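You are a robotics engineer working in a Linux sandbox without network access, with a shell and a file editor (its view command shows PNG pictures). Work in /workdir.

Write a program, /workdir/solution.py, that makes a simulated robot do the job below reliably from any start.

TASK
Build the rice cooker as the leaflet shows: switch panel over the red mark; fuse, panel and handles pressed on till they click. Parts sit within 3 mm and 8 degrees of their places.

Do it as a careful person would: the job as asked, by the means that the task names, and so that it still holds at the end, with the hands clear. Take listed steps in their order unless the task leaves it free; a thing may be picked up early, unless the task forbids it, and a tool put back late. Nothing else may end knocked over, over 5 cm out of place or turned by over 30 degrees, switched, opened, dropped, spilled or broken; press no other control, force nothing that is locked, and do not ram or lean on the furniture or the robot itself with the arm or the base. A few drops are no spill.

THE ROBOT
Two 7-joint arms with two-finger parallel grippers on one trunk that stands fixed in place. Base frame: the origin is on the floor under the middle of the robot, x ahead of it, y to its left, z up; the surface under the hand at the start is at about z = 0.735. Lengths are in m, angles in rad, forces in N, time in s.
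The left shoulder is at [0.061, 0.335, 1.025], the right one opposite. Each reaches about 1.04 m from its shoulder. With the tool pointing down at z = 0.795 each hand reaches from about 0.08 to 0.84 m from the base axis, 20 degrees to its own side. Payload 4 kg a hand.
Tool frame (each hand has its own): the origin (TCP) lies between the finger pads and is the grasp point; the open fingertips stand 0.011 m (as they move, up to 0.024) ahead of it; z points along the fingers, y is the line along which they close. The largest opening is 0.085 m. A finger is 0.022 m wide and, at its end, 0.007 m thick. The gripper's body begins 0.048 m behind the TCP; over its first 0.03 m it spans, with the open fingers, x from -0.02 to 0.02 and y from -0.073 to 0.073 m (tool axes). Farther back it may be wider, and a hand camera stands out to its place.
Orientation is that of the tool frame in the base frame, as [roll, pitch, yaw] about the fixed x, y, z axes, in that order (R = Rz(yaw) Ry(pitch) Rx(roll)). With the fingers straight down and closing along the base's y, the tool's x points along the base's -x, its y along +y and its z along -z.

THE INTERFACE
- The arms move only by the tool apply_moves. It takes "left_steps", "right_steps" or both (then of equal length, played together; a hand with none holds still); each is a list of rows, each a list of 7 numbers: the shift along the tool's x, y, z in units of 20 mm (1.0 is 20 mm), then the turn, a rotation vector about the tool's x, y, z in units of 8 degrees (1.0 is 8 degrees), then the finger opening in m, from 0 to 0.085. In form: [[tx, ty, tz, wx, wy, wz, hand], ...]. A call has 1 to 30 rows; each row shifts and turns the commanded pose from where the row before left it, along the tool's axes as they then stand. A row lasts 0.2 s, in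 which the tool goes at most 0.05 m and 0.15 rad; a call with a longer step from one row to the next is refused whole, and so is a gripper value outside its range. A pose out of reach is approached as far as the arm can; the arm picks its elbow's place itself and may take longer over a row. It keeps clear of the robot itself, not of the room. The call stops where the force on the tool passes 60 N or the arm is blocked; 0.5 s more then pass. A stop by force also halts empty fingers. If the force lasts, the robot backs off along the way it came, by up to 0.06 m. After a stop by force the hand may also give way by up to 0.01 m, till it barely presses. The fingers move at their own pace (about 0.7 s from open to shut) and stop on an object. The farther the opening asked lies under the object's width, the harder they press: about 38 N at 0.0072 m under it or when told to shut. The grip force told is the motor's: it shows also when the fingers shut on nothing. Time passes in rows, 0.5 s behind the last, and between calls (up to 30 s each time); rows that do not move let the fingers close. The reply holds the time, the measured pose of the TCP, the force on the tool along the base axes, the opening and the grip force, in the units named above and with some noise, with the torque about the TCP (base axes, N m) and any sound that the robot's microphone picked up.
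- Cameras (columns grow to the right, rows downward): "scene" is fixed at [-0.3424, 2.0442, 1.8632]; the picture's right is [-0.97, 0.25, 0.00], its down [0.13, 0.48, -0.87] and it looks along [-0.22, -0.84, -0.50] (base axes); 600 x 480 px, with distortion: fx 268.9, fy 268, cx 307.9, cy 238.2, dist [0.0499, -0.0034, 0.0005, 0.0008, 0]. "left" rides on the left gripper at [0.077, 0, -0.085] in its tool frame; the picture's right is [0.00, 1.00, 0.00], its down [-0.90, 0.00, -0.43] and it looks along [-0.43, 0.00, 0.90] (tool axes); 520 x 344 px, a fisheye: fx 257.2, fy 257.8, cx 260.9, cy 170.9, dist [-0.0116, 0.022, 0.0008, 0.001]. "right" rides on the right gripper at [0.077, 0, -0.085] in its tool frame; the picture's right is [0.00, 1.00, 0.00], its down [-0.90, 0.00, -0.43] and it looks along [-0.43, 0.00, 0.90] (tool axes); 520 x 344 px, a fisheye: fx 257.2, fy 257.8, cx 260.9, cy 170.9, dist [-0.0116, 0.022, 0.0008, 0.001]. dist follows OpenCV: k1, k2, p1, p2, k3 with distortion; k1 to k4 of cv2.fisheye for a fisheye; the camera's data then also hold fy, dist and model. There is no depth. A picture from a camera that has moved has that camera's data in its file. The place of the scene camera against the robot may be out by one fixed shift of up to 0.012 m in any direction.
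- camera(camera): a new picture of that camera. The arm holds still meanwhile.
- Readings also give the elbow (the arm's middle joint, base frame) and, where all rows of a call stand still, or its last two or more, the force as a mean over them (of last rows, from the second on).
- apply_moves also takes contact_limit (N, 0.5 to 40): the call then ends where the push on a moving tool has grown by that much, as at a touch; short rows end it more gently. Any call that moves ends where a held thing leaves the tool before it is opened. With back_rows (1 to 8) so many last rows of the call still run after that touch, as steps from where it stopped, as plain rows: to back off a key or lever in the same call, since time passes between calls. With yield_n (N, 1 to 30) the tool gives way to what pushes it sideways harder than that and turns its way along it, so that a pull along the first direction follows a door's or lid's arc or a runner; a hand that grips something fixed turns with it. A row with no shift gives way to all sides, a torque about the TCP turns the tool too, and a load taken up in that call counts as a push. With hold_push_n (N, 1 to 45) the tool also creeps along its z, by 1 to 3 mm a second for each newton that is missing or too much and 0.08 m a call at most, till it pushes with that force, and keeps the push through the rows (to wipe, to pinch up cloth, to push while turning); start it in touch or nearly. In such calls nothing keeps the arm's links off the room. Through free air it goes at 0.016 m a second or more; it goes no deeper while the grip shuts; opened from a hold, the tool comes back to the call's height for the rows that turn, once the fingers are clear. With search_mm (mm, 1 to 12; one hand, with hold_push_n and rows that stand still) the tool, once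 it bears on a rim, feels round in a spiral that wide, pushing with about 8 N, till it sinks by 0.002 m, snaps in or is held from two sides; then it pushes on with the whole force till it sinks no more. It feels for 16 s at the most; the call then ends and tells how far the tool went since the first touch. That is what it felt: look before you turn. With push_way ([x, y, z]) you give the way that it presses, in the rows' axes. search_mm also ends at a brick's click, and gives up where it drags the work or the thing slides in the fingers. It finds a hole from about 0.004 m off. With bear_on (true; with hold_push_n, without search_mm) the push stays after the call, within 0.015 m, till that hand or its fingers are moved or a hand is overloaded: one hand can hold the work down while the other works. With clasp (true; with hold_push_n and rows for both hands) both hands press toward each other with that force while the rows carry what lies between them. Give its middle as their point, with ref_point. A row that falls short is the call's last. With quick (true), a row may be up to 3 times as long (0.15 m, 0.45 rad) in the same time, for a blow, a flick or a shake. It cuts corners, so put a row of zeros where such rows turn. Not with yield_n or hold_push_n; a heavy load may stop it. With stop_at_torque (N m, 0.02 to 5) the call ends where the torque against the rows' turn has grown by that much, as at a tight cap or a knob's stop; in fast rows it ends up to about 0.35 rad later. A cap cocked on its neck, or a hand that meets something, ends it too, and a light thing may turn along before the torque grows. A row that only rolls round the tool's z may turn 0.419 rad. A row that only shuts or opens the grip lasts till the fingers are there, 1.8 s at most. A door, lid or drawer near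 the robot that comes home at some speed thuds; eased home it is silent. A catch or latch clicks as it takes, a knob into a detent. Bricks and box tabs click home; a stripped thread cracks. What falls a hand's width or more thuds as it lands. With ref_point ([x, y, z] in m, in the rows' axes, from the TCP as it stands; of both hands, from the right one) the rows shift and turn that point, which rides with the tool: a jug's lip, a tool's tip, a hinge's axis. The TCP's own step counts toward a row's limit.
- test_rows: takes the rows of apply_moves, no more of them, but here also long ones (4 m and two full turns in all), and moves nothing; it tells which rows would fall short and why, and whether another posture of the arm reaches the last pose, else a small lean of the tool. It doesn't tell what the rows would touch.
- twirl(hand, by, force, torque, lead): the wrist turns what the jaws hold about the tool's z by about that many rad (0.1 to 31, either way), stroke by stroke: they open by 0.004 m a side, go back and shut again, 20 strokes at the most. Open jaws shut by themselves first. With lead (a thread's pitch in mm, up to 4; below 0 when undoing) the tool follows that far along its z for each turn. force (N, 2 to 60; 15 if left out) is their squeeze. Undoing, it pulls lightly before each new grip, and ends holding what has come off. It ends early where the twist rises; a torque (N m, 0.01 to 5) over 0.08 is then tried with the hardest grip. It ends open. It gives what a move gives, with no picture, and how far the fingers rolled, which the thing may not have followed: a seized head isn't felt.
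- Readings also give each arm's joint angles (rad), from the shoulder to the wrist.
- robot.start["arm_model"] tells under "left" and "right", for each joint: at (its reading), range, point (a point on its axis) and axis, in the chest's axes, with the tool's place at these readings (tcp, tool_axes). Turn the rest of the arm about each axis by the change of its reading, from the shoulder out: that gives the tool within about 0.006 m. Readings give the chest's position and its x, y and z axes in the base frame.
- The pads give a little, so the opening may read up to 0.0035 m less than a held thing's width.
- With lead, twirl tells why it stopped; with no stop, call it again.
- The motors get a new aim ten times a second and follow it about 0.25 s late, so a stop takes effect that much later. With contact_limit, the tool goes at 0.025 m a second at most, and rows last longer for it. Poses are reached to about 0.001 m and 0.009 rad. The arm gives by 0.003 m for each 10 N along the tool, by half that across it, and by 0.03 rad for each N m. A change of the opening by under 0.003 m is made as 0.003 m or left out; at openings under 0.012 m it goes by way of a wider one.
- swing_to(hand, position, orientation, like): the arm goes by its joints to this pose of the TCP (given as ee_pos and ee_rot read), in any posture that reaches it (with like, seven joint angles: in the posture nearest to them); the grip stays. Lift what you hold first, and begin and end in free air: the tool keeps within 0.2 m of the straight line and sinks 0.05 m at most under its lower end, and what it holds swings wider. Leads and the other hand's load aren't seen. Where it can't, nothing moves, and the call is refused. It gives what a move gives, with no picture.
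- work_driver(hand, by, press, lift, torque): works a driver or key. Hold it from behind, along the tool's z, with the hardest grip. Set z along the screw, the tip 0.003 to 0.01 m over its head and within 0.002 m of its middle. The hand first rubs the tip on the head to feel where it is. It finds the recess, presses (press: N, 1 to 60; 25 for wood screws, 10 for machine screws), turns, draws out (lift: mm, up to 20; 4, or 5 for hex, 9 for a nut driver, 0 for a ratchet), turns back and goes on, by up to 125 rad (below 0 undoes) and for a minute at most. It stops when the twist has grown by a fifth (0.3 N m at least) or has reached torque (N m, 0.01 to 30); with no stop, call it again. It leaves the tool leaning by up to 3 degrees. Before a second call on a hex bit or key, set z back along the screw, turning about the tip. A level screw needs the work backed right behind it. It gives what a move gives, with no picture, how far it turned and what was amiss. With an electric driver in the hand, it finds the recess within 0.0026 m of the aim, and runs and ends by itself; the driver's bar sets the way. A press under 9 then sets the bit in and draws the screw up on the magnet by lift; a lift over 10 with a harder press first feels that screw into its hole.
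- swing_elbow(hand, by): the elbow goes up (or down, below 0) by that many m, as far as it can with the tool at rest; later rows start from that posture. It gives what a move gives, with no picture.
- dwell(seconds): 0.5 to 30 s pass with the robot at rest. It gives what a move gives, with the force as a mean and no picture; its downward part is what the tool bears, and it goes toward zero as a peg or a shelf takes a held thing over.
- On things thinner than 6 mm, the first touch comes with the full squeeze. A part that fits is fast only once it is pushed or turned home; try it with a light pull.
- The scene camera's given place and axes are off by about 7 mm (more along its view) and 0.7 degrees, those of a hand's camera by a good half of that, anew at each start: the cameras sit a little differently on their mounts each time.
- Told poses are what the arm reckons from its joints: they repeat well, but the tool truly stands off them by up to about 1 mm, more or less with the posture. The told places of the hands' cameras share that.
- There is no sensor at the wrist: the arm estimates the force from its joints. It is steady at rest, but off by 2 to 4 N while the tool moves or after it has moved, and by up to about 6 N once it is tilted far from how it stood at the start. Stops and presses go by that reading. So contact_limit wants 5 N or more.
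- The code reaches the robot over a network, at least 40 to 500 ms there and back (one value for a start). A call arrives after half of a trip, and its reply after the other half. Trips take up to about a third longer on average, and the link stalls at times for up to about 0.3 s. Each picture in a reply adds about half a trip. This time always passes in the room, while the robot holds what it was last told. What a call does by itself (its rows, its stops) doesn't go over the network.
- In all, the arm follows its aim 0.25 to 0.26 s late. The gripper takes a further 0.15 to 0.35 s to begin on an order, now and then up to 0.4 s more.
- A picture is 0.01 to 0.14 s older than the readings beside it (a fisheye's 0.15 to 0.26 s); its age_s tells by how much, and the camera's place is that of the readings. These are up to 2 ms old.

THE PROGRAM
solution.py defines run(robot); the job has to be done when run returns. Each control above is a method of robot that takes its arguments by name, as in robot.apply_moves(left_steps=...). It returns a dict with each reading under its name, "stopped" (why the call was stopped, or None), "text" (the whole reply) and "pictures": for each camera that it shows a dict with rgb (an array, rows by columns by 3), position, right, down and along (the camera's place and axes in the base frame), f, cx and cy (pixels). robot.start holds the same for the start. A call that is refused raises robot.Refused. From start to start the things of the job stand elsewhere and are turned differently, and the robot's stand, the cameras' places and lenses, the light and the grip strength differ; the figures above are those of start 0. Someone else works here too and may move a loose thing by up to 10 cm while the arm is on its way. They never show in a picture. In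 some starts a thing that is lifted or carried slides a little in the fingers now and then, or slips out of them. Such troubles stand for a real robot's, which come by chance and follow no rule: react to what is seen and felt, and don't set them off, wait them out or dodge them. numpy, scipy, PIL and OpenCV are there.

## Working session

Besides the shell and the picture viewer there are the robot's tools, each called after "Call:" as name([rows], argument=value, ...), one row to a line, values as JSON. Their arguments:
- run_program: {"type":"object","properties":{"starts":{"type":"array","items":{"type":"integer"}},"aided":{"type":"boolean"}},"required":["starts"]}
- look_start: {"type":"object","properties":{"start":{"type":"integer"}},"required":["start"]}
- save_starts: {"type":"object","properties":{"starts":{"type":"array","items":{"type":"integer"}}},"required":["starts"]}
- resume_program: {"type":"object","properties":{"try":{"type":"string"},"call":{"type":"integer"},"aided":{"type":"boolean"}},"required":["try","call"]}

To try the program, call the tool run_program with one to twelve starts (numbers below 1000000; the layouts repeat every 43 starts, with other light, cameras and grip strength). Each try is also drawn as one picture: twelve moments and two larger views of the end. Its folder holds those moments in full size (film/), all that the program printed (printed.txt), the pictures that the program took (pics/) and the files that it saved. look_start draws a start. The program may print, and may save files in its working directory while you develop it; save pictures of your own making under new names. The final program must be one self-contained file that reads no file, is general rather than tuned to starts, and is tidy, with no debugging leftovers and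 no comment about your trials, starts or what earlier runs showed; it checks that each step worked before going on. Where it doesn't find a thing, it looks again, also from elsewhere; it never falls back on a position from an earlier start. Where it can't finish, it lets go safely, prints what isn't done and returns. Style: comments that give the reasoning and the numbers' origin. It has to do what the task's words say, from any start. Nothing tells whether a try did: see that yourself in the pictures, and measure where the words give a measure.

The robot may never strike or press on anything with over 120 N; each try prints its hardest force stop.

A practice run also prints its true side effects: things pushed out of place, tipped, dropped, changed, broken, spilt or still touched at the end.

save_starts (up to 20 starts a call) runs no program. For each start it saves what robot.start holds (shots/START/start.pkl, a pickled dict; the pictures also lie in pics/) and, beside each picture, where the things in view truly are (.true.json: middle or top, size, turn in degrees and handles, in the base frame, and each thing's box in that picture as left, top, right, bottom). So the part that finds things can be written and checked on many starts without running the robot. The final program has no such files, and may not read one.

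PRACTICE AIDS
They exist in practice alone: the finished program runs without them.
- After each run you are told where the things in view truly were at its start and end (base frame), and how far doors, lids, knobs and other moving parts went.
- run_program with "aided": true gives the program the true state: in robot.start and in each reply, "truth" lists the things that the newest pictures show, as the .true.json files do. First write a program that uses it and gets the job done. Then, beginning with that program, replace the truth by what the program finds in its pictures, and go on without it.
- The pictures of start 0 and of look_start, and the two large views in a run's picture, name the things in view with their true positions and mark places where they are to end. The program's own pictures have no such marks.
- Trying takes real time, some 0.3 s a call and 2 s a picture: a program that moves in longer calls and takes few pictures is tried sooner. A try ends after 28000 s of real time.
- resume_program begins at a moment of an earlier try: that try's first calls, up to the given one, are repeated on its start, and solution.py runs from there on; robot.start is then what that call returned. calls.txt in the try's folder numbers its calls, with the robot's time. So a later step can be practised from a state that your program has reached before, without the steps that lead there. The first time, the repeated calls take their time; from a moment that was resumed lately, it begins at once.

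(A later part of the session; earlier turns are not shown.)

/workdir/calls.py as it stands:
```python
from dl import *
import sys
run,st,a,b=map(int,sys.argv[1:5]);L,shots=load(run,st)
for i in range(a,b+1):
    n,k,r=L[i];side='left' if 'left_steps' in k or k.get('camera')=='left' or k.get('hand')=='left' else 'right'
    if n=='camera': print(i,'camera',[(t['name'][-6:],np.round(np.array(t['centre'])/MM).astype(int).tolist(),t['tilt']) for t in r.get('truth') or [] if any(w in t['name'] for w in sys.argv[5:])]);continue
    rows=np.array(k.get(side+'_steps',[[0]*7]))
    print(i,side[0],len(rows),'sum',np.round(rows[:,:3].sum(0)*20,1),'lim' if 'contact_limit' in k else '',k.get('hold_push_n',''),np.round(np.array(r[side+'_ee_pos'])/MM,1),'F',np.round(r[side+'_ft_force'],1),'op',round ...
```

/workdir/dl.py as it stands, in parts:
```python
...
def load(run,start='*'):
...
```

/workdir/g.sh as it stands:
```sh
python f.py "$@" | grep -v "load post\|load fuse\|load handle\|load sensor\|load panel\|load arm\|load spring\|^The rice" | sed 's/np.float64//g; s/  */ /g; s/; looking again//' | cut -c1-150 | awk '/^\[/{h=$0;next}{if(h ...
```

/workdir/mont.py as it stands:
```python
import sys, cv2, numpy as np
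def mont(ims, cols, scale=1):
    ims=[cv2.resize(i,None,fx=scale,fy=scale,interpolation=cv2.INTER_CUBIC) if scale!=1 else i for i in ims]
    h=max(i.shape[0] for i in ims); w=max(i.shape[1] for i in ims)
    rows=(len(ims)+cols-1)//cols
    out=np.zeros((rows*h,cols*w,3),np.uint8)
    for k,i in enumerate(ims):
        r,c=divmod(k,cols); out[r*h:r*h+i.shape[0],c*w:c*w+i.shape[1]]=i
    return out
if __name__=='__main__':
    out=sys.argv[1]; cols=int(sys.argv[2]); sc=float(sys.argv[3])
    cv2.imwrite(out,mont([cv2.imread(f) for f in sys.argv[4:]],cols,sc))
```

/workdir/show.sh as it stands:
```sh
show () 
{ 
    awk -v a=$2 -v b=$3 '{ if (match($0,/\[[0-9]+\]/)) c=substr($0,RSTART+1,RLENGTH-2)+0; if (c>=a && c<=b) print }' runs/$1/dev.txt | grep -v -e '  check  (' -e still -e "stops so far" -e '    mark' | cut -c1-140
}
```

```bash
cd /workdir && sh g.sh 037:262 | head -70; sh g.sh 037:264 | head -60; sh g.sh 037:267 | tail -32
```

```text
===== 037_start262
[170] t=321 thermal fuse SEAT right w12 [409. 4. 743.] h119 l0 -> [ 678. -182. 743.] h84 l0
 lower 5.3 True
 slide 0
 trial [0. 0.]
[255] t=473 heating plate SEAT right w52 [508. 124. 744.] h-11 l0 -> [ 660. -143. 755.] h39 l0
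 [270] apply_moves stopped in row 7 (right hand): the held thing left the tool; the commanded pose is now the measured one {'open': (0.0848, 0.0416)}
the heating plate has slipped out of the fingers
 [293] still base 0.47/3189 d[-0.6 0.8 0. ] r[ 0. 0. -0.2] | t-e [-0.8 -0.2 0. ] tilt 0
 search heating plate [(0.79, 668, -95, 767, 9), (0.21, 663, -143, 764, 0), (0.19, 664, -143, 764, 0)]
 found heating plate 0.79 [668. -95. 767.] [-0. 0. 1.]
[325] t=606 pot sensor SEAT right w25 [ 810. -295. 743.] h-150 l14 -> [ 661. -142. 768.] h-156 l14
 [348] seat sensor 0.53/59 d[3.3 1.2 0. ] r[0. 0. 0.] | t-e [-4.6 -0.8 4. ] tilt 28
 [355] loose sensor 0.42/55 d[ 2.6 -1.4 0. ] r[0. 0. 0.] | t-e [-7.1 0.6 4. ] tilt 28
 faces True z agree -0.9 y agree 0.3
no grip could bring the pot sensor to its seat
 still pot sensor [ 0.39 270. ]
 search pot sensor [(0.5, 654, -144, 771, 0), (0.38, 654, -144, 782, 0), (0.36, 672, 97, 747, 90), (0.24, 544, -247, 747, 90)]
 search pot sensor [(0.47, 654, -144, 771, 0), (0.46, 654, -142, 782, 0), (0.22, 556, -231, 747, 90), (0.22, 588, -135, 786, 90)]
 found pot sensor 0.46 [ 654. -142. 782.] [0. 0. 1.]
 check sensor 0.27/84 (5)
 [404] loose sensor 0.45/84 d[ 8.4 -0.4 0. ] r[0. 0. 0.] | t-e [-4.1 0.2 -6.7] tilt 28
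 faces True z agree 0.9 y agree -0.3
[404] t=777 pot sensor SEAT right w25 [ 662. -142. 782.] h-90 l0 -> [ 660. -142. 768.] h-96 l0
 check sensor 0.35/84 (3)
 [411] loose sensor 0.45/84 d[-2.8 4.3 0. ] r[0. 0. 0.] | t-e [-1.3 -4. -6.7] tilt 28
the fingers did not close on the pot sensor
 still pot sensor [ 0.36 421. ]
 search pot sensor [(0.45, 653, -144, 771, 0), (0.41, 653, -142, 782, 0), (0.24, 705, -140, 786, 90), (0.23, 544, -246, 747, 90)]
 search pot sensor [(0.5, 653, -143, 782, 0), (0.43, 653, -144, 771, 0), (0.22, 705, -141, 786, 90), (0.19, 589, -131, 786, 90)]
 found pot sensor 0.50 [ 653. -143. 782.] [0. 0. 1.]
 check sensor 0.36/84 (6)
 [466] loose sensor 0.48/84 d[9.1 0.2 0. ] r[0. 0. 0.] | t-e [-3.7 0.8 -5.7] tilt 31
 faces True z agree 0.9 y agree -0.2
[466] t=903 pot sensor SEAT right w25 [ 662. -143. 782.] h-90 l0 -> [ 659. -142. 768.] h-96 l0
 check sensor 0.36/84 (3)
 [473] loose sensor 0.50/84 d[-2.4 4.1 0. ] r[0. 0. 0.] | t-e [-1.4 -3.2 -5.7] tilt 31
the fingers did not close on the pot sensor
 still pot sensor [ 0.42 417. ]
 search pot sensor [(0.49, 654, -144, 771, 0), (0.41, 654, -142, 782, 0), (0.24, 704, -142, 786, 90), (0.24, 544, -246, 747, 90)]
 search pot sensor [(0.49, 654, -143, 771, 0), (0.47, 654, -143, 782, 0), (0.25, 585, -133, 786, 90), (0.23, 543, -247, 747, 90)]
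 found pot sensor 0.47 [ 654. -143. 782.] [0. 0. 1.]
 check sensor 0.33/84 (5)
 [528] loose sensor 0.50/84 d[ 8.1 -0. 0. ] r[0. 0. 0.] | t-e [-3.9 0.7 -6.7] tilt 27
 faces True z agree 0.9 y agree -0.2
[528] t=1031 pot sensor SEAT right w25 [ 662. -143. 782.] h-90 l0 -> [ 659. -142. 768.] h-96 l0
 check sensor 0.37/84 (3)
 [535] loose sensor 0.44/84 d[-2.6 4.7 0. ] r[0. 0. 0.] | t-e [-1.3 -4. -6.7] tilt 27
the fingers did not close on the pot sensor
 still pot sensor [ 0.35 421. ]
 search pot sensor [(0.45, 653, -143, 771, 0), (0.41, 653, -141, 782, 0), (0.27, 704, -141, 786, 90), (0.23, 547, -243, 747, 90)]
 search pot sensor [(0.5, 653, -141, 782, 0), (0.45, 653, -143, 771, 0), (0.23, 587, -143, 786, 90), (0.19, 518, -460, 747, 90)]
 found pot sensor 0.50 [ 653. -141. 782.] [0. 0. 1.]
 check sensor 0.27/84 (5)
 [591] loose sensor 0.54/84 d[ 9.1 -1.2 0. ] r[0. 0. 0.] | t-e [-4.1 0.6 -6.7] tilt 29
 faces True z agree 0.9 y agree -0.2
[591] t=1162 pot sensor SEAT right w25 [ 662. -143. 782.] h-90 l0 -> [ 660. -143. 768.] h-96 l0
 check sensor 0.36/84 (3)
 [599] loose sensor 0.44/84 d[-2.9 4.4 0. ] r[0. 0. 0.] | t-e [-1.1 -3.9 -6.7] tilt 29
the fingers did not close on the pot sensor
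 still pot sensor [ 0.34 421. ]
 search pot sensor [(0.44, 653, -141, 782, 0), (0.44, 653, -142, 771, 0), (0.25, 705, -140, 786, 90), (0.25, 673, 54, 747, 90)]
 search pot sensor [(0.43, 653, -141, 782, 0), (0.43, 653, -143, 771, 0), (0.25, 586, -142, 786, 90), (0.23, 556, -231, 747, 90)]
 found pot sensor 0.43 [ 653. -141. 782.] [0. 0. 1.]
 check sensor 0.32/84 (5)
 [657] loose sensor 0.51/84 d[ 8.9 -1.6 0. ] r[0. 0. 0.] | t-e [-3.9 0.5 -6.7] tilt 30
 faces True z agree 0.9 y agree -0.2
[657] t=1296 pot sensor SEAT right w25 [ 662. -143. 782.] h-90 l0 -> [ 659. -143. 768.] h-96 l0
 check sensor 0.39/84 (3)
 [664] loose sensor 0.46/84 d[-2.5 3. 0. ] r[0. 0. 0.] | t-e [-1.4 -2.5 -6.7] tilt 30
===== 037_start264
[70] t=152 ceramic post SEAT right w15 [ 734. -249. 746.] h75 l0 -> [ 593. -141. 743.] h75 l0
the fingers did not close on the ceramic post
 search ceramic post [(0.9, 778, -171, 746, 0), (0.46, 582, 249, 743, 90), (0.39, 515, 128, 762, 90), (0.37, 609, -187, 751, 90)]
 found ceramic post 0.90 [ 778. -171. 746.] [0. 0. 1.]
[175] t=345 thermal fuse down left w26 [ 361. -111. 741.] h-93 l45 -> [ 360. -110. 735.] h-150 l45
 [199] loose fuse 0.78/60 d[1.3 0.1 0. ] r[0. 0. 6.4] | t-e [ 0.7 -0.1 0. ] tilt 0
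the left hand has no clear way
the left hand has no clear way
the left hand has no clear way
the left hand has no clear way
the left hand has no clear way
the left hand has no clear way
the left hand has no clear way
Not mounted: thermal fuse, switch arm, sensor spring, heating plate, pot sensor, shell, side handle, side handle, switch panel, inner pot, lid
===== 037_start267
[217] t=427 heating plate SEAT right w52 [443. 153. 744.] h85 l0 -> [ 617. -105. 755.] h75 l0
 [228] apply_moves stopped in row 8 (right hand): the held thing left the tool; the commanded pose is now the measured one {'open': (0.0852, 0.0435)}
the heating plate has slipped out of the fingers
 search heating plate [(0.85, 446, 155, 744, 0), (0.33, 619, -101, 764, 0), (0.21, 499, -51, 744, 0)]
 found heating plate 0.85 [446. 155. 744.] [0. 0. 1.]
[283] t=553 pot sensor SEAT right w25 [500. -50. 743.] h90 l0 -> [ 617. -104. 768.] h91 l0
 faces False z agree 1.0 y agree -1.0
[360] t=700 shell SEAT left w5 [704. 150. 785.] h-165 l0 -> [ 617. -105. 751.] h-164 l0
 centre shell [-0.4 -0.4] [-0.5 -0.1] [-0.4 -0.3]
[428] t=830 side handle SEAT right w46 [440. 30. 743.] h101 l0 -> [ 620. -200. 821.] h91 l0
 centre shell [-0.2 -1. ] [-0.1 -0.5] [-0.1 -0.7]
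[470] t=900 side handle SEAT left w46 [373. -63. 743.] h-132 l0 -> [614. -10. 821.] h-88 l0
 centre shell [ 0.4 -0.2] [0.3 0.1] [ 0.3 -0. ]
[579] t=1095 switch panel SEAT left w46 [380. -11. 763.] h60 l7 -> [ 525. -108. 759.] h2 l7
 centre shell [-0.4 -0.3] [-0.5 0. ] [-0.5 -0.1]
[632] t=1188 inner pot SEAT right w8 [ 675. -395. 780.] h-135 l25 -> [ 618. -106. 780.] h-133 l25
 lower -1.5 False
 centre inner pot [-1.1 1.9] [-1.1 1.6] [-1.1 1.8]
 shove right 0
 centre inner pot [-0.1 0.6] [-0.2 -0.1] [-0.2 0.3]
[692] t=1294 lid SEAT right w30 [ 364. -341. 756.] h-0 l7 -> [ 618. -105. 856.] h-13 l7
 [715] host shell 0.58/33 d[3. 0.8 0. ] r[0. 0. 1.4] | t-e [-5.3 0.1 0. ] tilt 0
 lower 4.5 True
 [722] host shell 0.94/82 d[-3. -0.8 0. ] r[ 0. 0. -1.3] | t-e [-1.3 0.7 0. ] tilt 0
 slide 0
 trial [0. 0.]
 centre lid [ 0.8 -0.2] [ 0.5 -0.5] [ 0.6 -0.4]
```

```bash
cd /workdir && cat > fin.py <<'EOF'
# exact end offsets from the aided truth: each part's axis against the base's
import sys,glob,pickle,numpy as np
for a in sys.argv[1:]:
  run,_,st=a.partition(':')
  for d in sorted(glob.glob(f'/workdir/runs/{int(run):03d}_start{st or "*"}')):
    L=pickle.load(open(d+'/log.pkl','rb')); last={}
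    for name,kw,r in L:
        if name=='camera':
            for t in r.get('truth') or []: last[t['name']]=t
    if 'rice cooker base' not in last: continue
    b=np.array(last['rice cooker base']['centre']); out=[]
    for n in ('heating plate','pot sensor','rice cooker shell','inner pot','rice cooker lid'):
        t=last[n]; c=np.array(t['centre'])
        if 'shell' in n:
            y=np.radians(t['yaw']); c=c+.0095*np.array([-np.sin(y),np.cos(y),0])
        out.append(f"{n.split()[-1]} {np.round((c-b)[:2]*1000,1)} {np.linalg.norm((c-b)[:2])*1000:.1f}")
    print(d.split('/')[-1],' | '.join(out))
EOF
python fin.py 37 35; . ./show.sh; show 037_start262 300 360; show 037_start264 170 215
```

```text
037_start258 plate [1. 1.] 1.4 | sensor [2. 1.] 2.2 | shell [0.4 0.7] 0.8 | pot [0. 0.] 0.0 | lid [1. 0.] 1.0
037_start259 plate [0. 0.] 0.0 | sensor [0. 0.] 0.0 | shell [-0.3  0.5] 0.6 | pot [0. 0.] 0.0 | lid [0. 0.] 0.0
037_start260 plate [1. 0.] 1.0 | sensor [ 1. -1.] 1.4 | shell [ 1.5 -0.3] 1.5 | pot [1. 0.] 1.0 | lid [1. 0.] 1.0
037_start261 plate [0. 1.] 1.0 | sensor [0. 1.] 1.0 | shell [-0.6  0.8] 1.0 | pot [-1.  0.] 1.0 | lid [-1.  0.] 1.0
037_start262 plate [0. 0.] 0.0 | sensor [-1.  0.] 1.0 | shell [101.5 222. ] 244.1 | pot [  79. -286.] 296.7 | lid [-196. -246.] 314.5
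037_start263 plate [1. 0.] 1.0 | sensor [1. 0.] 1.0 | shell [ 0.5 -0.2] 0.5 | pot [0. 0.] 0.0 | lid [1. 0.] 1.0
037_start264 plate [-140.  296.] 327.4 | sensor [132.  17.] 133.1 | shell [ 74.5 266.7] 276.9 | pot [  73. -271.] 280.7 | lid [-187. -246.] 309.0
037_start265 plate [1. 0.] 1.0 | sensor [1. 0.] 1.0 | shell [0.5 0.2] 0.5 | pot [0. 0.] 0.0 | lid [ 0. -1.] 1.0
037_start266 plate [0. 0.] 0.0 | sensor [0. 0.] 0.0 | shell [ 0.4 -0.8] 0.9 | pot [ 0. -1.] 1.0 | lid [ 0. -1.] 1.0
037_start267 plate [1. 0.] 1.0 | sensor [2. 1.] 2.2 | shell [2.5 0.3] 2.5 | pot [3. 1.] 3.2 | lid [1. 1.] 1.4
035_start20 plate [0. 0.] 0.0 | sensor [0. 0.] 0.0 | shell [0.5 0.9] 1.1 | pot [1. 0.] 1.0 | lid [0. 0.] 0.0
035_start23 plate [ 0. -1.] 1.0 | sensor [ 0. -1.] 1.0 | shell [ 0.4 -0.2] 0.5 | pot [ 0. -1.] 1.0 | lid [ 0. -1.] 1.0
035_start25 plate [1. 0.] 1.0 | sensor [0. 0.] 0.0 | shell [1.5 0.2] 1.5 | pot [1. 0.] 1.0 | lid [2. 0.] 2.0
035_start26 plate [0. 0.] 0.0 | sensor [1. 0.] 1.0 | shell [0.5 0. ] 0.5 | pot [1. 0.] 1.0 | lid [ 0. -1.] 1.0
035_start28 plate [1. 0.] 1.0 | sensor [0. 0.] 0.0 | shell [1.5 0. ] 1.5 | pot [1. 0.] 1.0 | lid [1. 0.] 1.0
  [300] loose plate 0.83/178 d[0.7 0.1 0. ] r[ 0.  -0.  -0.2] | t-e [-0.5 -0.   0.2] tilt 8
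  [305] load plate 0.86/120 d[-0.6  0.4  0.3] r[ 0.8 -0.9 -0.1] | t-e [-0.  -0.1 -0.6] tilt 8
  [310] load plate 0.88/120 d[ 0.1 -0.1  0.2] r[-0.1  0.1  0. ] | t-e [ 0.3  0.5 -0.7] tilt 0
  [310] host base 0.77/112 d[ 0.5 -0.1  0. ] r[0.  0.  0.4] | t-e [-1.3 -0.1  0. ] tilt 0
  lower 0.5 False
  [317] host base 0.61/219 d[ 0.2 -0.2  0. ] r[0.  0.  0.2] | t-e [-1.5  0.   0. ] tilt 0
  [317] seat plate 0.77/182 d[-0.9  0.1  0. ] r[0. 0. 0.] | t-e [-0.6 -0.  -0.2] tilt 0
  [325] loose sensor 0.78/85 d[ 0.  -0.3  0. ] r[0. 0. 0.] | t-e [ 0.3 -0.2  0. ] tilt 0
  faces True z agree 1.0 y agree -0.3
[325] t=606 pot sensor SEAT right w25 [ 810. -295.  743.] h-150 l14 -> [ 661. -142.  768.] h-156 l14
  [332] loose sensor 0.87/83 d[ 0.1 -0.3  0. ] r[0. 0. 0.] | t-e [0.1 0.1 0. ] tilt 0
  [337] load sensor 0.78/83 d[ 0.  -0.1 -0. ] r[-0. -0. -0.] | t-e [ 0.9 -0.2  0.2] tilt 1
  [341] load sensor 0.72/82 d[ 0.  -0.4  0. ] r[ 0.  -0.   0.1] | t-e [-0.2  0.1  0. ] tilt 0
  [341] host base 0.77/304 d[-1.5 -0.2  0. ] r[0.  0.  0.1] | t-e [-0.   0.3  0. ] tilt 0
  lower 3.0 False
  [348] host base 0.86/356 d[ 0.2 -0.2  0. ] r[0. 0. 0.] | t-e [-0.2  0.4  0. ] tilt 0
  [348] seat sensor 0.53/59 d[3.3 1.2 0. ] r[0. 0. 0.] | t-e [-4.6 -0.8  4. ] tilt 28
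  [355] loose sensor 0.42/55 d[ 2.6 -1.4  0. ] r[0. 0. 0.] | t-e [-7.1  0.6  4. ] tilt 28
  faces True z agree -0.9 y agree 0.3
no grip could bring the pot sensor to its seat; looking again
  [175] loose fuse 1.00/60 d[ 1.  -1.2  0. ] r[-0.   0.  -1.4] | t-e [-0.8  0.3  0. ] tilt 90
  faces True z agree 1.0 y agree 1.0
[175] t=345 thermal fuse down left w26 [ 361. -111.  741.] h-93 l45 -> [ 360. -110.  735.] h-150 l45
  [184] loose fuse 1.00/60 d[-0.4  1.3  0. ] r[-0.  -0.   1.6] | t-e [-0.4 -1.   0. ] tilt 90
  [189] load fuse 0.95/60 d[-0.   0.1 -0. ] r[0. 0. 0.] | t-e [-0.9  0.1  0.5] tilt 90
  [192] load fuse 0.85/60 d[-0.   0.1  0. ] r[-0.  -0.  -0.1] | t-e [ 0.6 -0.5  0.4] tilt 1
  lower 0.5 False
  [199] loose fuse 0.78/60 d[1.3 0.1 0. ] r[0.  0.  6.4] | t-e [ 0.7 -0.1  0. ] tilt 0
the left hand has no clear way; looking again
the left hand has no clear way; looking again
the left hand has no clear way; looking again
the left hand has no clear way; looking again
the left hand has no clear way; looking again
the left hand has no clear way; looking again
the left hand has no clear way; looking again
Not mounted: thermal fuse, switch arm, sensor spring, heating plate, pot sensor, shell, side handle, side handle, switch panel, inner pot, l
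```

```bash
cd /workdir && python calls.py 037 262 338 348; cat see.py | head -30; python - <<'EOF'
import pickle,cv2,numpy as np
from mont import mont
L=pickle.load(open('/workdir/runs/037_start262/log.pkl','rb'))
ims=[]
for c in (317,341,348,355):
    r=L[c][2]; p=list(r['pictures'].values())[0]
    ims.append(cv2.cvtColor(p['rgb'],cv2.COLOR_RGB2BGR)[40:300,110:410])
cv2.imwrite('v/a.png',mont(ims,2,2))
EOF
```

```text
338 r 1 sum [  7.2  -0.  -29.1]   [ 804.7 -298.3  818.1] F [ 0.8  0.5 -0.3] op 24.8 35  
339 r 5 sum [ -56.  -205.5  -25.2]   [ 654.9 -144.   829.1] F [-0.1 -0.4  1.2] op 24.8 35  
340 r 3 sum [0.2 0.1 0.2]   [ 655.7 -144.2  828.6] F [ 0.  -0.6  1.2] op 24.8 36  
341 camera []
342 r 3 sum [-2.3 -0.4  3.5]   [ 655.1 -143.8  824.5] F [-0.2  0.2  0.2] op 24.8 35  
343 r 23 sum [-6.2 -0.1 24.1] lim  [ 654.7 -144.5  803.3] F [0.7 0.  4.1] op 24.8 35  
344 r 1 sum [ 0.7  0.  -2.9]   [ 653.5 -144.6  803.7] F [-0.3 -0.8  0.5] op 24.8 35  
345 r 2 sum [ 0. -0.  0.]   [ 653.7 -144.7  803.6] F [-0.8 -0.7  0.6] op 30.9 0  
346 r 8 sum [ 11.2  -0.  -43.6]   [ 653.9 -144.5  849.3] F [-0.5 -0.4  0.4] op 30.9 0  
347 r 2 sum [0. 0. 0.]   [ 653.8 -144.5  849.2] F [-0.4 -0.4  0.5] op 85.3 0  
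348 camera []
from dl import *
import sys,functools
@functools.cache
def get(run,st): return load(run,st),notes(run,st)
def scene(run,st,call,tag=None):
    (L,shots),N=get(run,st)
    n=[n for n in N if n[0]==call and (tag is None or n[1]==tag)][-1]
    s=shot_at(shots,call);s.eye=Eye();s.eye.error=n[5];s.eye.gain=n[7]
    return s,Thing(KINDS[n[2]],n[3]),[Thing(KINDS[a],p) for a,p in n[6]],n
def view(s,th,others,size=420,dots=True,gamma=.8):
    e=s.edges_of(th,others)
    allp=s.project(carry(th.pose,th.kind.skin));allp=np.clip(allp,0,[520,344])
    c=(allp.min(0)+allp.max(0))/2;half=max(28,(allp.max(0)-allp.min(0)).max()/2*1.15+6);scale=size/2/half
    M=np.array([[scale,0,size/2-scale*c[0]],[0,scale,size/2-scale*c[1]]])
    im=cv2.warpAffine((255*(s.rgb[...,::-1]/255)**gamma).astype(np.uint8),M,(size,size),flags=cv2.INTER_CUBIC)
    if len(e) and dots:
        px,nm=s.outline(th.pose,e);off,stg=snap(s.tones(th.kind),px,nm,e[:,6],1.5)
        for p,o,g in zip(px,off,stg):
            col=(0,255,0) if abs(o)<.8 and g>FAINT else (0,0,255) if g<=FAINT else (255,0,255)
            cv2.circle(im,tuple(np.round((M@[*p,1])*16).astype(int)),20,col,-1,cv2.LINE_AA,4)
    return im
if __name__=='__main__':
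    ims=[]
    for a in sys.argv[1:]:
        run,st,call,*tag=a.split(':')
        s,th,others,n=scene(int(run),int(st),int(call),*tag)
        im=view(s,th,others);cv2.putText(im,f"{a} {n[8][0]:.2f}",(4,14),0,.5,(0,255,255));ims.append(im)
    cv2.imwrite('v/a.png',mont(ims,4))
```

View /workdir/v/a.png

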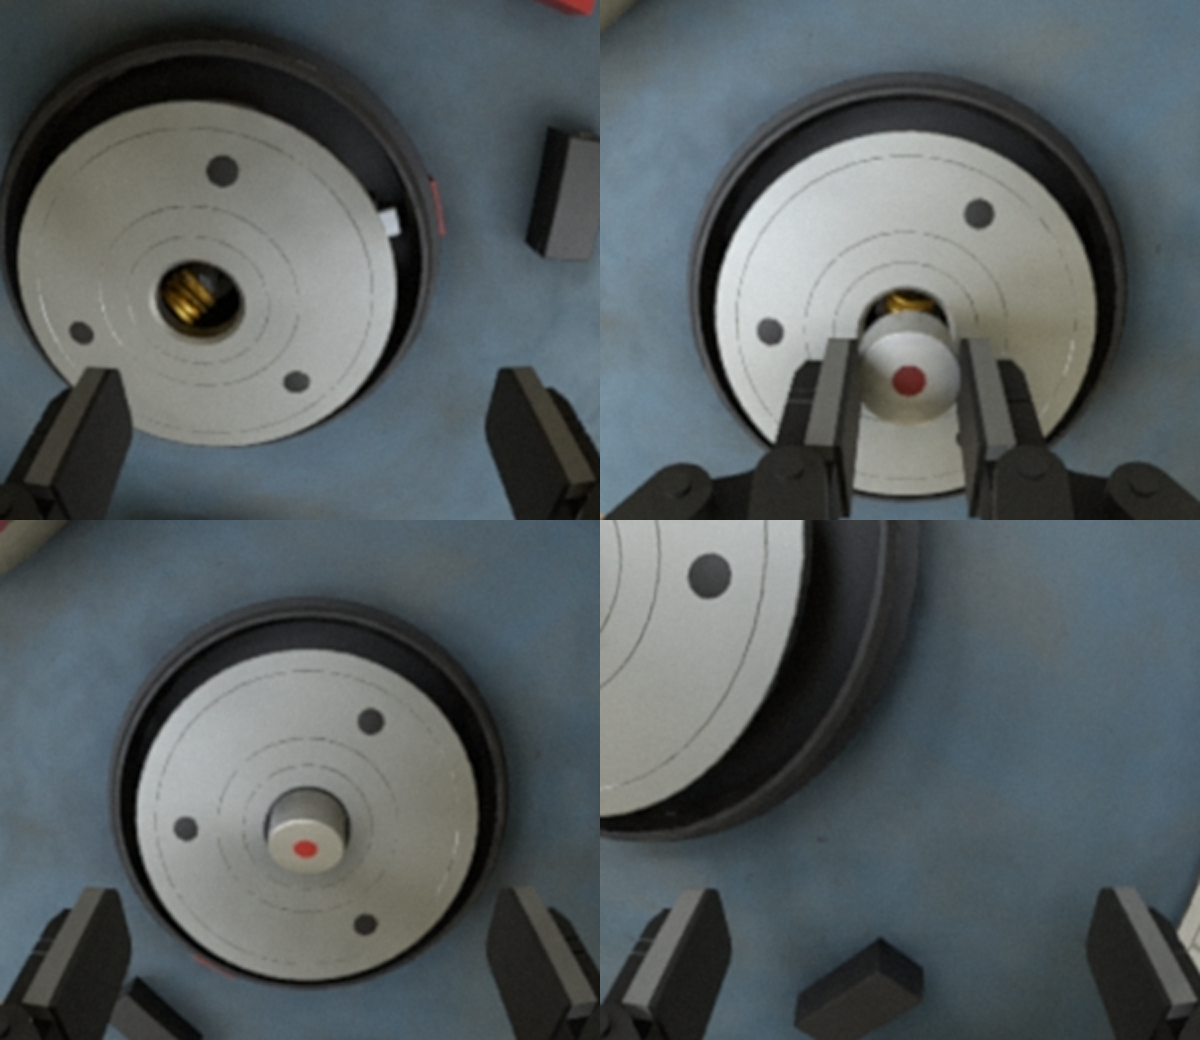

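```bash
cd /workdir && python calls.py 037 262 262 274 | cut -c1-130; python calls.py 037 262 300 312| cut -c1-130; python - <<'EOF'
import pickle,cv2,numpy as np
from mont import mont
L=pickle.load(open('/workdir/runs/037_start262/log.pkl','rb'))
ims=[]
for c in range(250,318):
    n,kw,r=L[c]
    if n!='camera': continue
    t=[t for t in r['truth'] if t['name']=='sensor spring']
    print(c,[(t['centre'],t['tilt']) for t in t], [(t['centre'],t['tilt']) for t in r['truth'] if 'plate' in t['name']])
for c in (254,300,305,310):
    r=L[c][2]
    if 'pictures' not in r or not r['pictures']: continue
    p=list(r['pictures'].values())[0]
    ims.append(cv2.cvtColor(p['rgb'],cv2.COLOR_RGB2BGR))
cv2.imwrite('v/a.png',mont(ims,2,1.2))
EOF
```

```text
262 camera []
263 r 4 sum [-0.7  0.6 15. ]   [515.1 157.1 795.5] F [-0.1  0.5  0.7] op 60.1 0  
264 r 10 sum [ 0.  -0.  29.9] lim  [515.4 157.9 765.5] F [-0.8  0.2  1. ] op 60.1 0  
265 r 2 sum [0. 0. 0.]   [515.6 157.9 766. ] F [-0.7  0.   1.1] op 52.1 35  
266 r 8 sum [ -0.1   0.2 -20.3]   [515.7 157.8 786. ] F [ 0.2  0.3 -2.1] op 52.1 36  
267 camera []
268 r 1 sum [  0.1  -0.  -30. ]   [515.8 157.8 816.2] F [ 0.4  0.2 -2.3] op 52.1 35  
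269 r 30 sum [-47.   84.8   0.3]   [611.1 -53.3 816.2] F [-0.3  1.1 -2.3] op 52.1 35  
270 r 9 sum [ 52.5 -38.    0.3]   [630.6 -97.  817.1] F [-0.3 -0.6 -0.5] op 41.6 0 stopped in row 7 (right hand): the held  
271 r 1 sum [0 0 0]   [630.7 -96.9 817. ] F [-0.8 -0.9 -0.6] op 44.7 0  
272 r 8 sum [  0.6   0.2 -45. ]   [630.6 -96.7 862.1] F [-0.9  0.8  0.1] op 44.7 0  
273 camera []
274 camera []
300 camera []
301 r 4 sum [-0.4 -2.8 14.7]   [ 639.2 -103.   823.3] F [ 0.6 -0.6  1.6] op 59.6 0  
302 r 11 sum [-0.9 -4.6 29.7] lim  [ 639.  -102.9  793.3] F [-0.6  0.7  0.8] op 59.6 0  
303 r 2 sum [0. 0. 0.]   [ 639.2 -103.   793.5] F [-0.1  0.5  2.7] op 51.2 36  
304 r 7 sum [  0.7   3.1 -19.5]   [ 638.8 -102.5  812.4] F [-1.   0.4 -2.3] op 51.2 35  
305 camera []
306 r 1 sum [  0.5   2.3 -14.8]   [ 638.6 -103.2  827.2] F [-0.4 -0.6 -1.9] op 51.2 35  
307 r 6 sum [25.7 10.4  2. ]   [ 628.9 -129.   827.8] F [-0.1 -0.2 -1. ] op 51.2 35  
308 r 1 sum [-0.  -0.3 13.9]   [ 628.5 -129.6  814. ] F [-0.2  0.4 -2.3] op 51.2 35  
309 r 3 sum [-0. -0.  0.]   [ 628.4 -129.5  814.1] F [-0.2  0.6 -2. ] op 51.2 35  
310 camera []
311 r 3 sum [-0.1 -0.5  3.9]   [ 628.8 -129.7  809.7] F [-0.6  0.3 -0.4] op 51.2 35  
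312 r 23 sum [-0.3 -0.5 24.8] lim  [ 628.4 -129.6  786.6] F [-2.8  0.5  1.8] op 51.2 35  
255 [([0.66, -0.142, 0.757], 0)] [([0.508, 0.124, 0.745], 0)]
258 [([0.66, -0.142, 0.757], 0)] [([0.508, 0.124, 0.745], 0)]
262 [([0.66, -0.142, 0.757], 0)] [([0.508, 0.124, 0.745], 0)]
267 [([0.66, -0.142, 0.757], 0)] [([0.509, 0.124, 0.765], 0)]
273 [([0.664, -0.14, 0.761], 43)] [([0.668, -0.095, 0.767], 8)]
274 [] [([0.668, -0.095, 0.767], 8)]
278 [] [([0.668, -0.095, 0.767], 8)]
280 [([0.664, -0.14, 0.761], 43)] [([0.668, -0.095, 0.767], 8)]
282 [] [([0.668, -0.095, 0.767], 8)]
284 [] [([0.668, -0.095, 0.767], 8)]
287 [] [([0.668, -0.095, 0.767], 8)]
289 [] [([0.668, -0.095, 0.767], 8)]
291 [] [([0.668, -0.095, 0.767], 8)]
293 [] [([0.668, -0.095, 0.767], 8)]
296 [] [([0.668, -0.095, 0.767], 8)]
300 [] [([0.668, -0.095, 0.767], 8)]
305 [] [([0.668, -0.094, 0.786], 8)]
310 [] [([0.659, -0.142, 0.792], 0)]
317 [([0.667, -0.14, 0.76], 59)] [([0.659, -0.142, 0.764], 0)]
```

View /workdir/v/a.png

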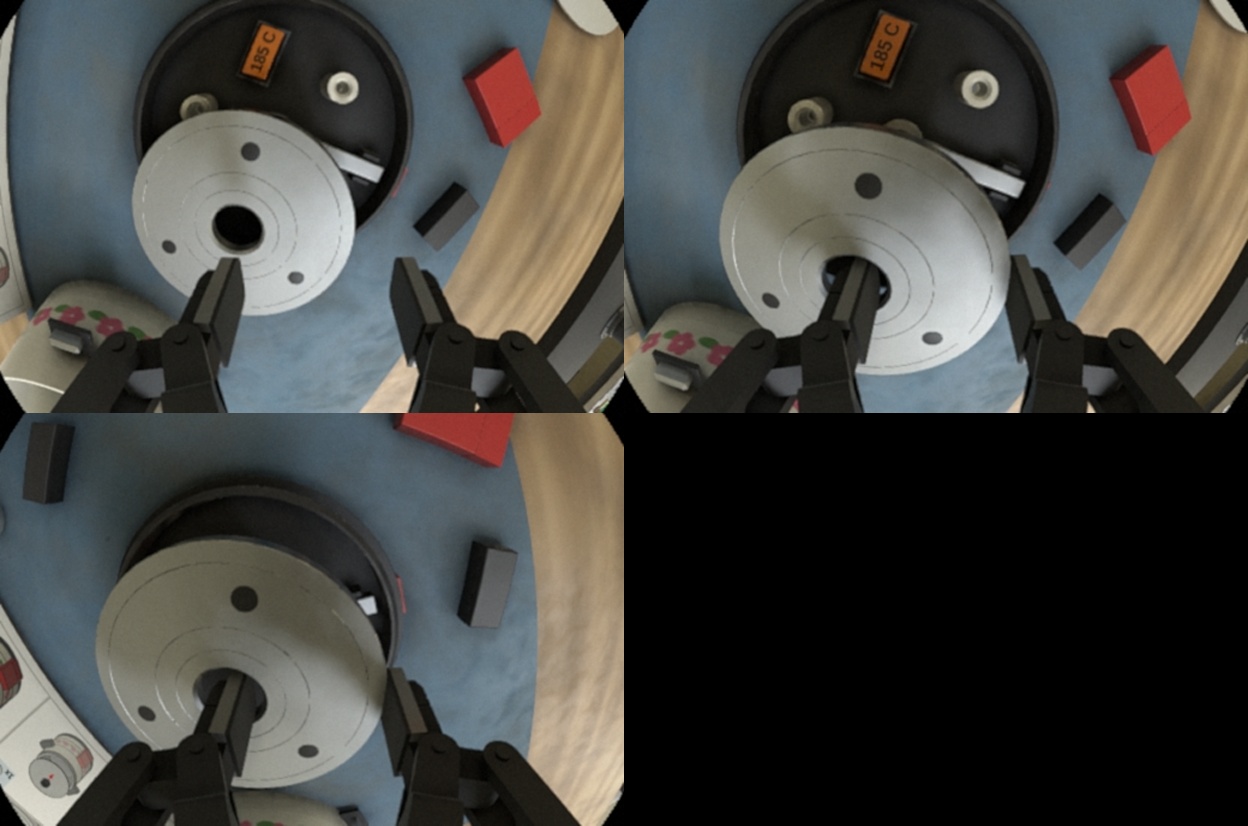

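```bash
cd /workdir && for r in 02[0-9] 03[0-9]; do grep -H "slipped out\|not in the fingers" runs/${r}_start*/dev.txt 2>/dev/null; done | sed 's/runs.//; s/.dev.txt//; s/; looking again//; s/ has slipped out of the fingers/ slip/' | awk '{printf "%s; ", $0} END{print ""}'; ls -d runs/02[0-9]_* runs/03[0-9]_* | wc -l; python calls.py 037 264 196 212 | cut -c1-140
```

```text
020_start13:the thermal fuse slip; 020_start46:the heating plate slip; 021_start44:the ceramic post slip; 021_start44:the side handle slip; 021_start44:the switch panel slip; 021_start45:the ceramic post slip; 021_start45:the heating plate slip; 021_start45:the pot sensor slip; 021_start47:the thermal fuse slip; 021_start47:the switch arm slip; 021_start47:the switch panel slip; 021_start47:the switch panel slip; 021_start50:the shell slip; 021_start50:the switch panel slip; 021_start51:the heating plate slip; 021_start51:the pot sensor slip; 021_start51:the lid slip; 021_start53:the heating plate slip; 021_start53:the shell slip; 021_start58:the sensor spring slip; 021_start58:the pot sensor slip; 021_start60:the heating plate slip; 021_start61:the sensor spring slip; 021_start61:the pot sensor slip; 021_start61:the side handle slip; 021_start62:the ceramic post slip; 021_start62:the switch arm slip; 023_start45:the ceramic post slip; 023_start45:the heating plate slip; 023_start45:the pot sensor slip; 023_start47:the thermal fuse slip; 023_start47:the switch arm slip; 023_start47:the switch panel slip; 023_start50:the shell slip; 023_start50:the switch panel slip; 023_start50:the lid slip; 023_start53:the heating plate slip; 023_start53:the shell slip; 023_start53:the side handle slip; 023_start60:the heating plate slip; 023_start60:the pot sensor slip; 023_start60:the switch panel slip; 023_start61:the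 sensor spring slip; 023_start61:the pot sensor slip; 024_start102:the switch arm slip; 024_start102:the sensor spring slip; 024_start102:the shell slip; 024_start86:the switch arm slip; 024_start86:the pot sensor slip; 024_start86:the shell slip; 024_start88:the ceramic post slip; 024_start88:the inner pot slip; 024_start88:the lid slip; 024_start89:the switch arm slip; 024_start89:the inner pot slip; 024_start89:the inner pot is not in the fingers as it was taken; 024_start89:the inner pot is not in the fingers as it was taken; 024_start91:the thermal fuse slip; 024_start91:the switch arm slip; 024_start91:the switch panel slip; 024_start91:the inner pot slip; 024_start92:the ceramic post slip; 024_start92:the heating plate slip; 024_start92:the side handle slip; 024_start95:the ceramic post slip; 024_start95:the switch arm slip; 024_start95:the pot sensor slip; 024_start97:the thermal fuse slip; 024_start97:the heating plate slip; 024_start97:the pot sensor slip; 024_start97:the switch panel slip; 025_start101:the switch arm slip; 025_start87:the switch arm slip; 025_start89:the switch arm slip; 025_start89:the heating plate slip; 025_start90:the sensor spring slip; 025_start90:the switch panel slip; 025_start96:the sensor spring slip; 025_start99:the thermal fuse slip; 026_start139:the thermal fuse slip; 026_start139:the shell slip; 026_start89:the side handle slip; 027_start139:the heating plate slip; 027_start142:the heating plate slip; 027_start142:the heating plate slip; 027_start143:the switch panel slip; 027_start144:the switch panel slip; 027_start144:the inner pot slip; 027_start147:the shell slip; 027_start148:the switch panel slip; 027_start148:the switch panel is not in the fingers as it was taken; 027_start148:the switch panel slip; 031_start175:the switch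 arm slip; 031_start175:the switch arm slip; 032_start175:the thermal fuse slip; 032_start180:the switch panel slip; 032_start185:the switch panel slip; 032_start190:the lid slip; 032_start191:the pot sensor slip; 033_start20:the heating plate slip; 033_start21:the heating plate slip; 033_start25:the switch arm slip; 033_start27:the switch panel slip; 033_start27:the inner pot slip; 035_start23:the switch panel slip; 036_start33:the heating plate slip; 037_start262:the heating plate slip; 037_start266:the heating plate slip; 037_start267:the heating plate slip; 
121
196 l 2 sum [0. 0. 0.]   [ 343.5 -120.   761. ] F [-0.8 -0.3  1.6] op 32.0 0  
197 l 8 sum [ 31.9   0.  -31.8]   [ 343.1 -119.5  806.1] F [ 1.3 -2.8 -0.2] op 32.0 0  
198 l 2 sum [0. 0. 0.]   [ 343.1 -119.4  805.8] F [ 1.3 -2.7 -0.2] op 84.8 0  
199 camera []
200 l 1 sum [0 0 0]   [ 343.  -119.4  805.9] F [ 1.6 -1.7  1.1] op 84.8 0  
201 l 1 sum [0 0 0]   [ 343.1 -119.4  805.8] F [ 1.7 -1.6  1.1] op 84.8 0  
202 l 1 sum [0 0 0]   [ 343.1 -119.4  805.8] F [ 1.7 -1.6  1. ] op 84.8 0  
203 l 1 sum [0 0 0]   [ 343.1 -119.4  805.8] F [ 1.7 -1.5  1. ] op 84.8 0  
204 l 8 sum [ 31.8   0.2 -31.8]   [ 342.9 -119.5  850.9] F [ 0.  -3.1  0.8] op 84.8 0  
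205 camera []
206 camera []
207 l 1 sum [0 0 0]   [ 342.9 -119.4  850.8] F [ 0.  -3.1  0.8] op 84.8 0  
208 l 1 sum [0 0 0]   [ 342.9 -119.4  850.8] F [ 0.  -3.1  0.7] op 84.8 0  
209 l 1 sum [0 0 0]   [ 342.9 -119.4  850.8] F [ 0.  -3.1  0.7] op 84.8 0  
210 l 8 sum [ 31.8   0.2 -31.8]   [ 343.1 -119.1  895.8] F [-1.2 -2.6  0.5] op 84.8 0  
211 camera []
212 camera []
```

```bash
cd /workdir && cat jl.py; cat calls.py | head -30; python calls.py 037 267 222 230 | cut -c1-140;  python calls.py 036 33 226 236 | cut -c1-140
```

```text
from dl import *
class Fake:
    def __init__(s,start): s.start=start
def job_at(run,st,call):
    d=glob.glob(f'/workdir/runs/{run:03d}_start{st}')[0]
    S=pickle.load(open(d+'/snaps.pkl','rb'));L,shots=load(run,st)
    ks=[k for k in S if k<=call];snap=S[max(ks) if ks else min(S)]
    job=Job(Fake(snap['start']));job.bench.furnish(snap['mat']);job.rounds=snap['rounds']
    job.bench.things[:]=[Thing(KINDS[t[0]],t[1]) for t in snap['things']]
    for kind in (BASE,SHELL,None):
        for thing,(_,pose,host,step,known) in zip(job.bench.things,snap['things']):
            if kind in (None,thing.kind):
                thing.host=None if host is None else job.bench.things[host]
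                thing.pose,thing.step,thing.faces_known=pose,None if step is None else STEPS[step],known
    r=next(r for n,k,r in L[call::-1] if 'left_ee_pos' in r and 'left_joint angles' in r)
    for h,v in zip(job.hands,snap['hands']):
        h.eye.error,h.eye.gain=v[2],v[3];h.read({'stopped':None,**r});h.aim=h.pose
    for s in shots: s.eye=job.left.eye if s.side=='left' else job.right.eye
    return job,L,shots
from dl import *
import sys
run,st,a,b=map(int,sys.argv[1:5]);L,shots=load(run,st)
for i in range(a,b+1):
    n,k,r=L[i];side='left' if 'left_steps' in k or k.get('camera')=='left' or k.get('hand')=='left' else 'right'
    if n=='camera': print(i,'camera',[(t['name'][-6:],np.round(np.array(t['centre'])/MM).astype(int).tolist(),t['tilt']) for t in r.get('truth') or [] if any(w in t['name'] for w in sys.argv[5:])]);continue
    rows=np.array(k.get(side+'_steps',[[0]*7]))
    print(i,side[0],len(rows),'sum',np.round(rows[:,:3].sum(0)*20,1),'lim' if 'contact_limit' in k else '',k.get('hold_push_n',''),np.round(np.array(r[side+'_ee_pos'])/MM,1),'F',np.round(r[side+'_ft_force'],1),'op',round(r[side+'_opening']/MM,1),round(r[side+'_grip_force']),str(r['stopped'] or '')[:40],r.get('heard',''))
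222 r 2 sum [-0.2 -0.6 64.4] lim  [408.5 156.  810.6] F [0.  0.7 1. ] op 60.0 0  
223 r 3 sum [-0.3 -0.  -0.2]   [408.5 156.  810.8] F [0.5 0.5 1.2] op 60.0 0  
224 camera []
225 r 4 sum [-1.4 -0.5 15. ]   [409.2 158.3 795.7] F [0.4 0.8 1.3] op 60.0 0  
226 r 10 sum [-0.  0. 30.] lim  [409.4 157.8 765.2] F [ 0.2 -0.2  1. ] op 60.0 0  
227 r 2 sum [-0.  0.  0.]   [409.4 157.7 765.7] F [-0.2 -0.1  1. ] op 51.2 37  
228 r 8 sum [  0.2   0.  -20.6]   [409.7 158.1 786.5] F [ 0.3  1.5 -0.6] op 43.5 0 stopped in row 8 (right hand): the held  
229 r 1 sum [0 0 0]   [409.7 158.1 786.5] F [ 0.4  1.6 -0.7] op 43.5 0  
230 r 8 sum [  0.1   0.1 -45. ]   [409.4 158.  832. ] F [ 0.1  1.1 -0.2] op 43.5 0  
226 camera []
227 r 1 sum [  0.  -0. -30.]   [553.4  78.6 814.5] F [ 0.5  1.2 -2.6] op 51.1 28  
228 r 5 sum [120.4 185.3  -1.6]   [ 651.9 -118.9  816.5] F [-0.6  1.  -1.5] op 51.1 27  
229 r 1 sum [-1.   1.   1.7]   [ 650.7 -119.6  815.7] F [ 0.7  2.5 -2.6] op 51.1 27  
230 r 3 sum [0.  0.1 0.2]   [ 650.6 -119.6  815. ] F [-0.4  4.2 -2.7] op 51.1 28  
231 camera []
232 r 3 sum [-0.3  0.4  4.4]   [ 650.4 -120.   810.8] F [ 0.2  2.3 -2.1] op 51.1 27  
233 r 23 sum [-0.1  0.2 25. ] lim  [ 651.1 -120.1  794.8] F [-1.   3.3  1.2] op 50.8 26 stopped in row 20 (right hand): the forc 
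234 r 4 sum [ 0. -0. -3.]   [ 651.1 -121.6  798.9] F [-1.1  1.5  1.7] op 44.3 1 stopped in row 4 (right hand): the held  
235 r 1 sum [0 0 0]   [ 651.4 -122.7  798.8] F [-2.4  1.6  0.8] op 43.9 0  
236 r 8 sum [  0.1  -0.5 -45. ]   [ 651.1 -122.6  844.2] F [ 0.6  3.3 -1. ] op 43.9 0  
```

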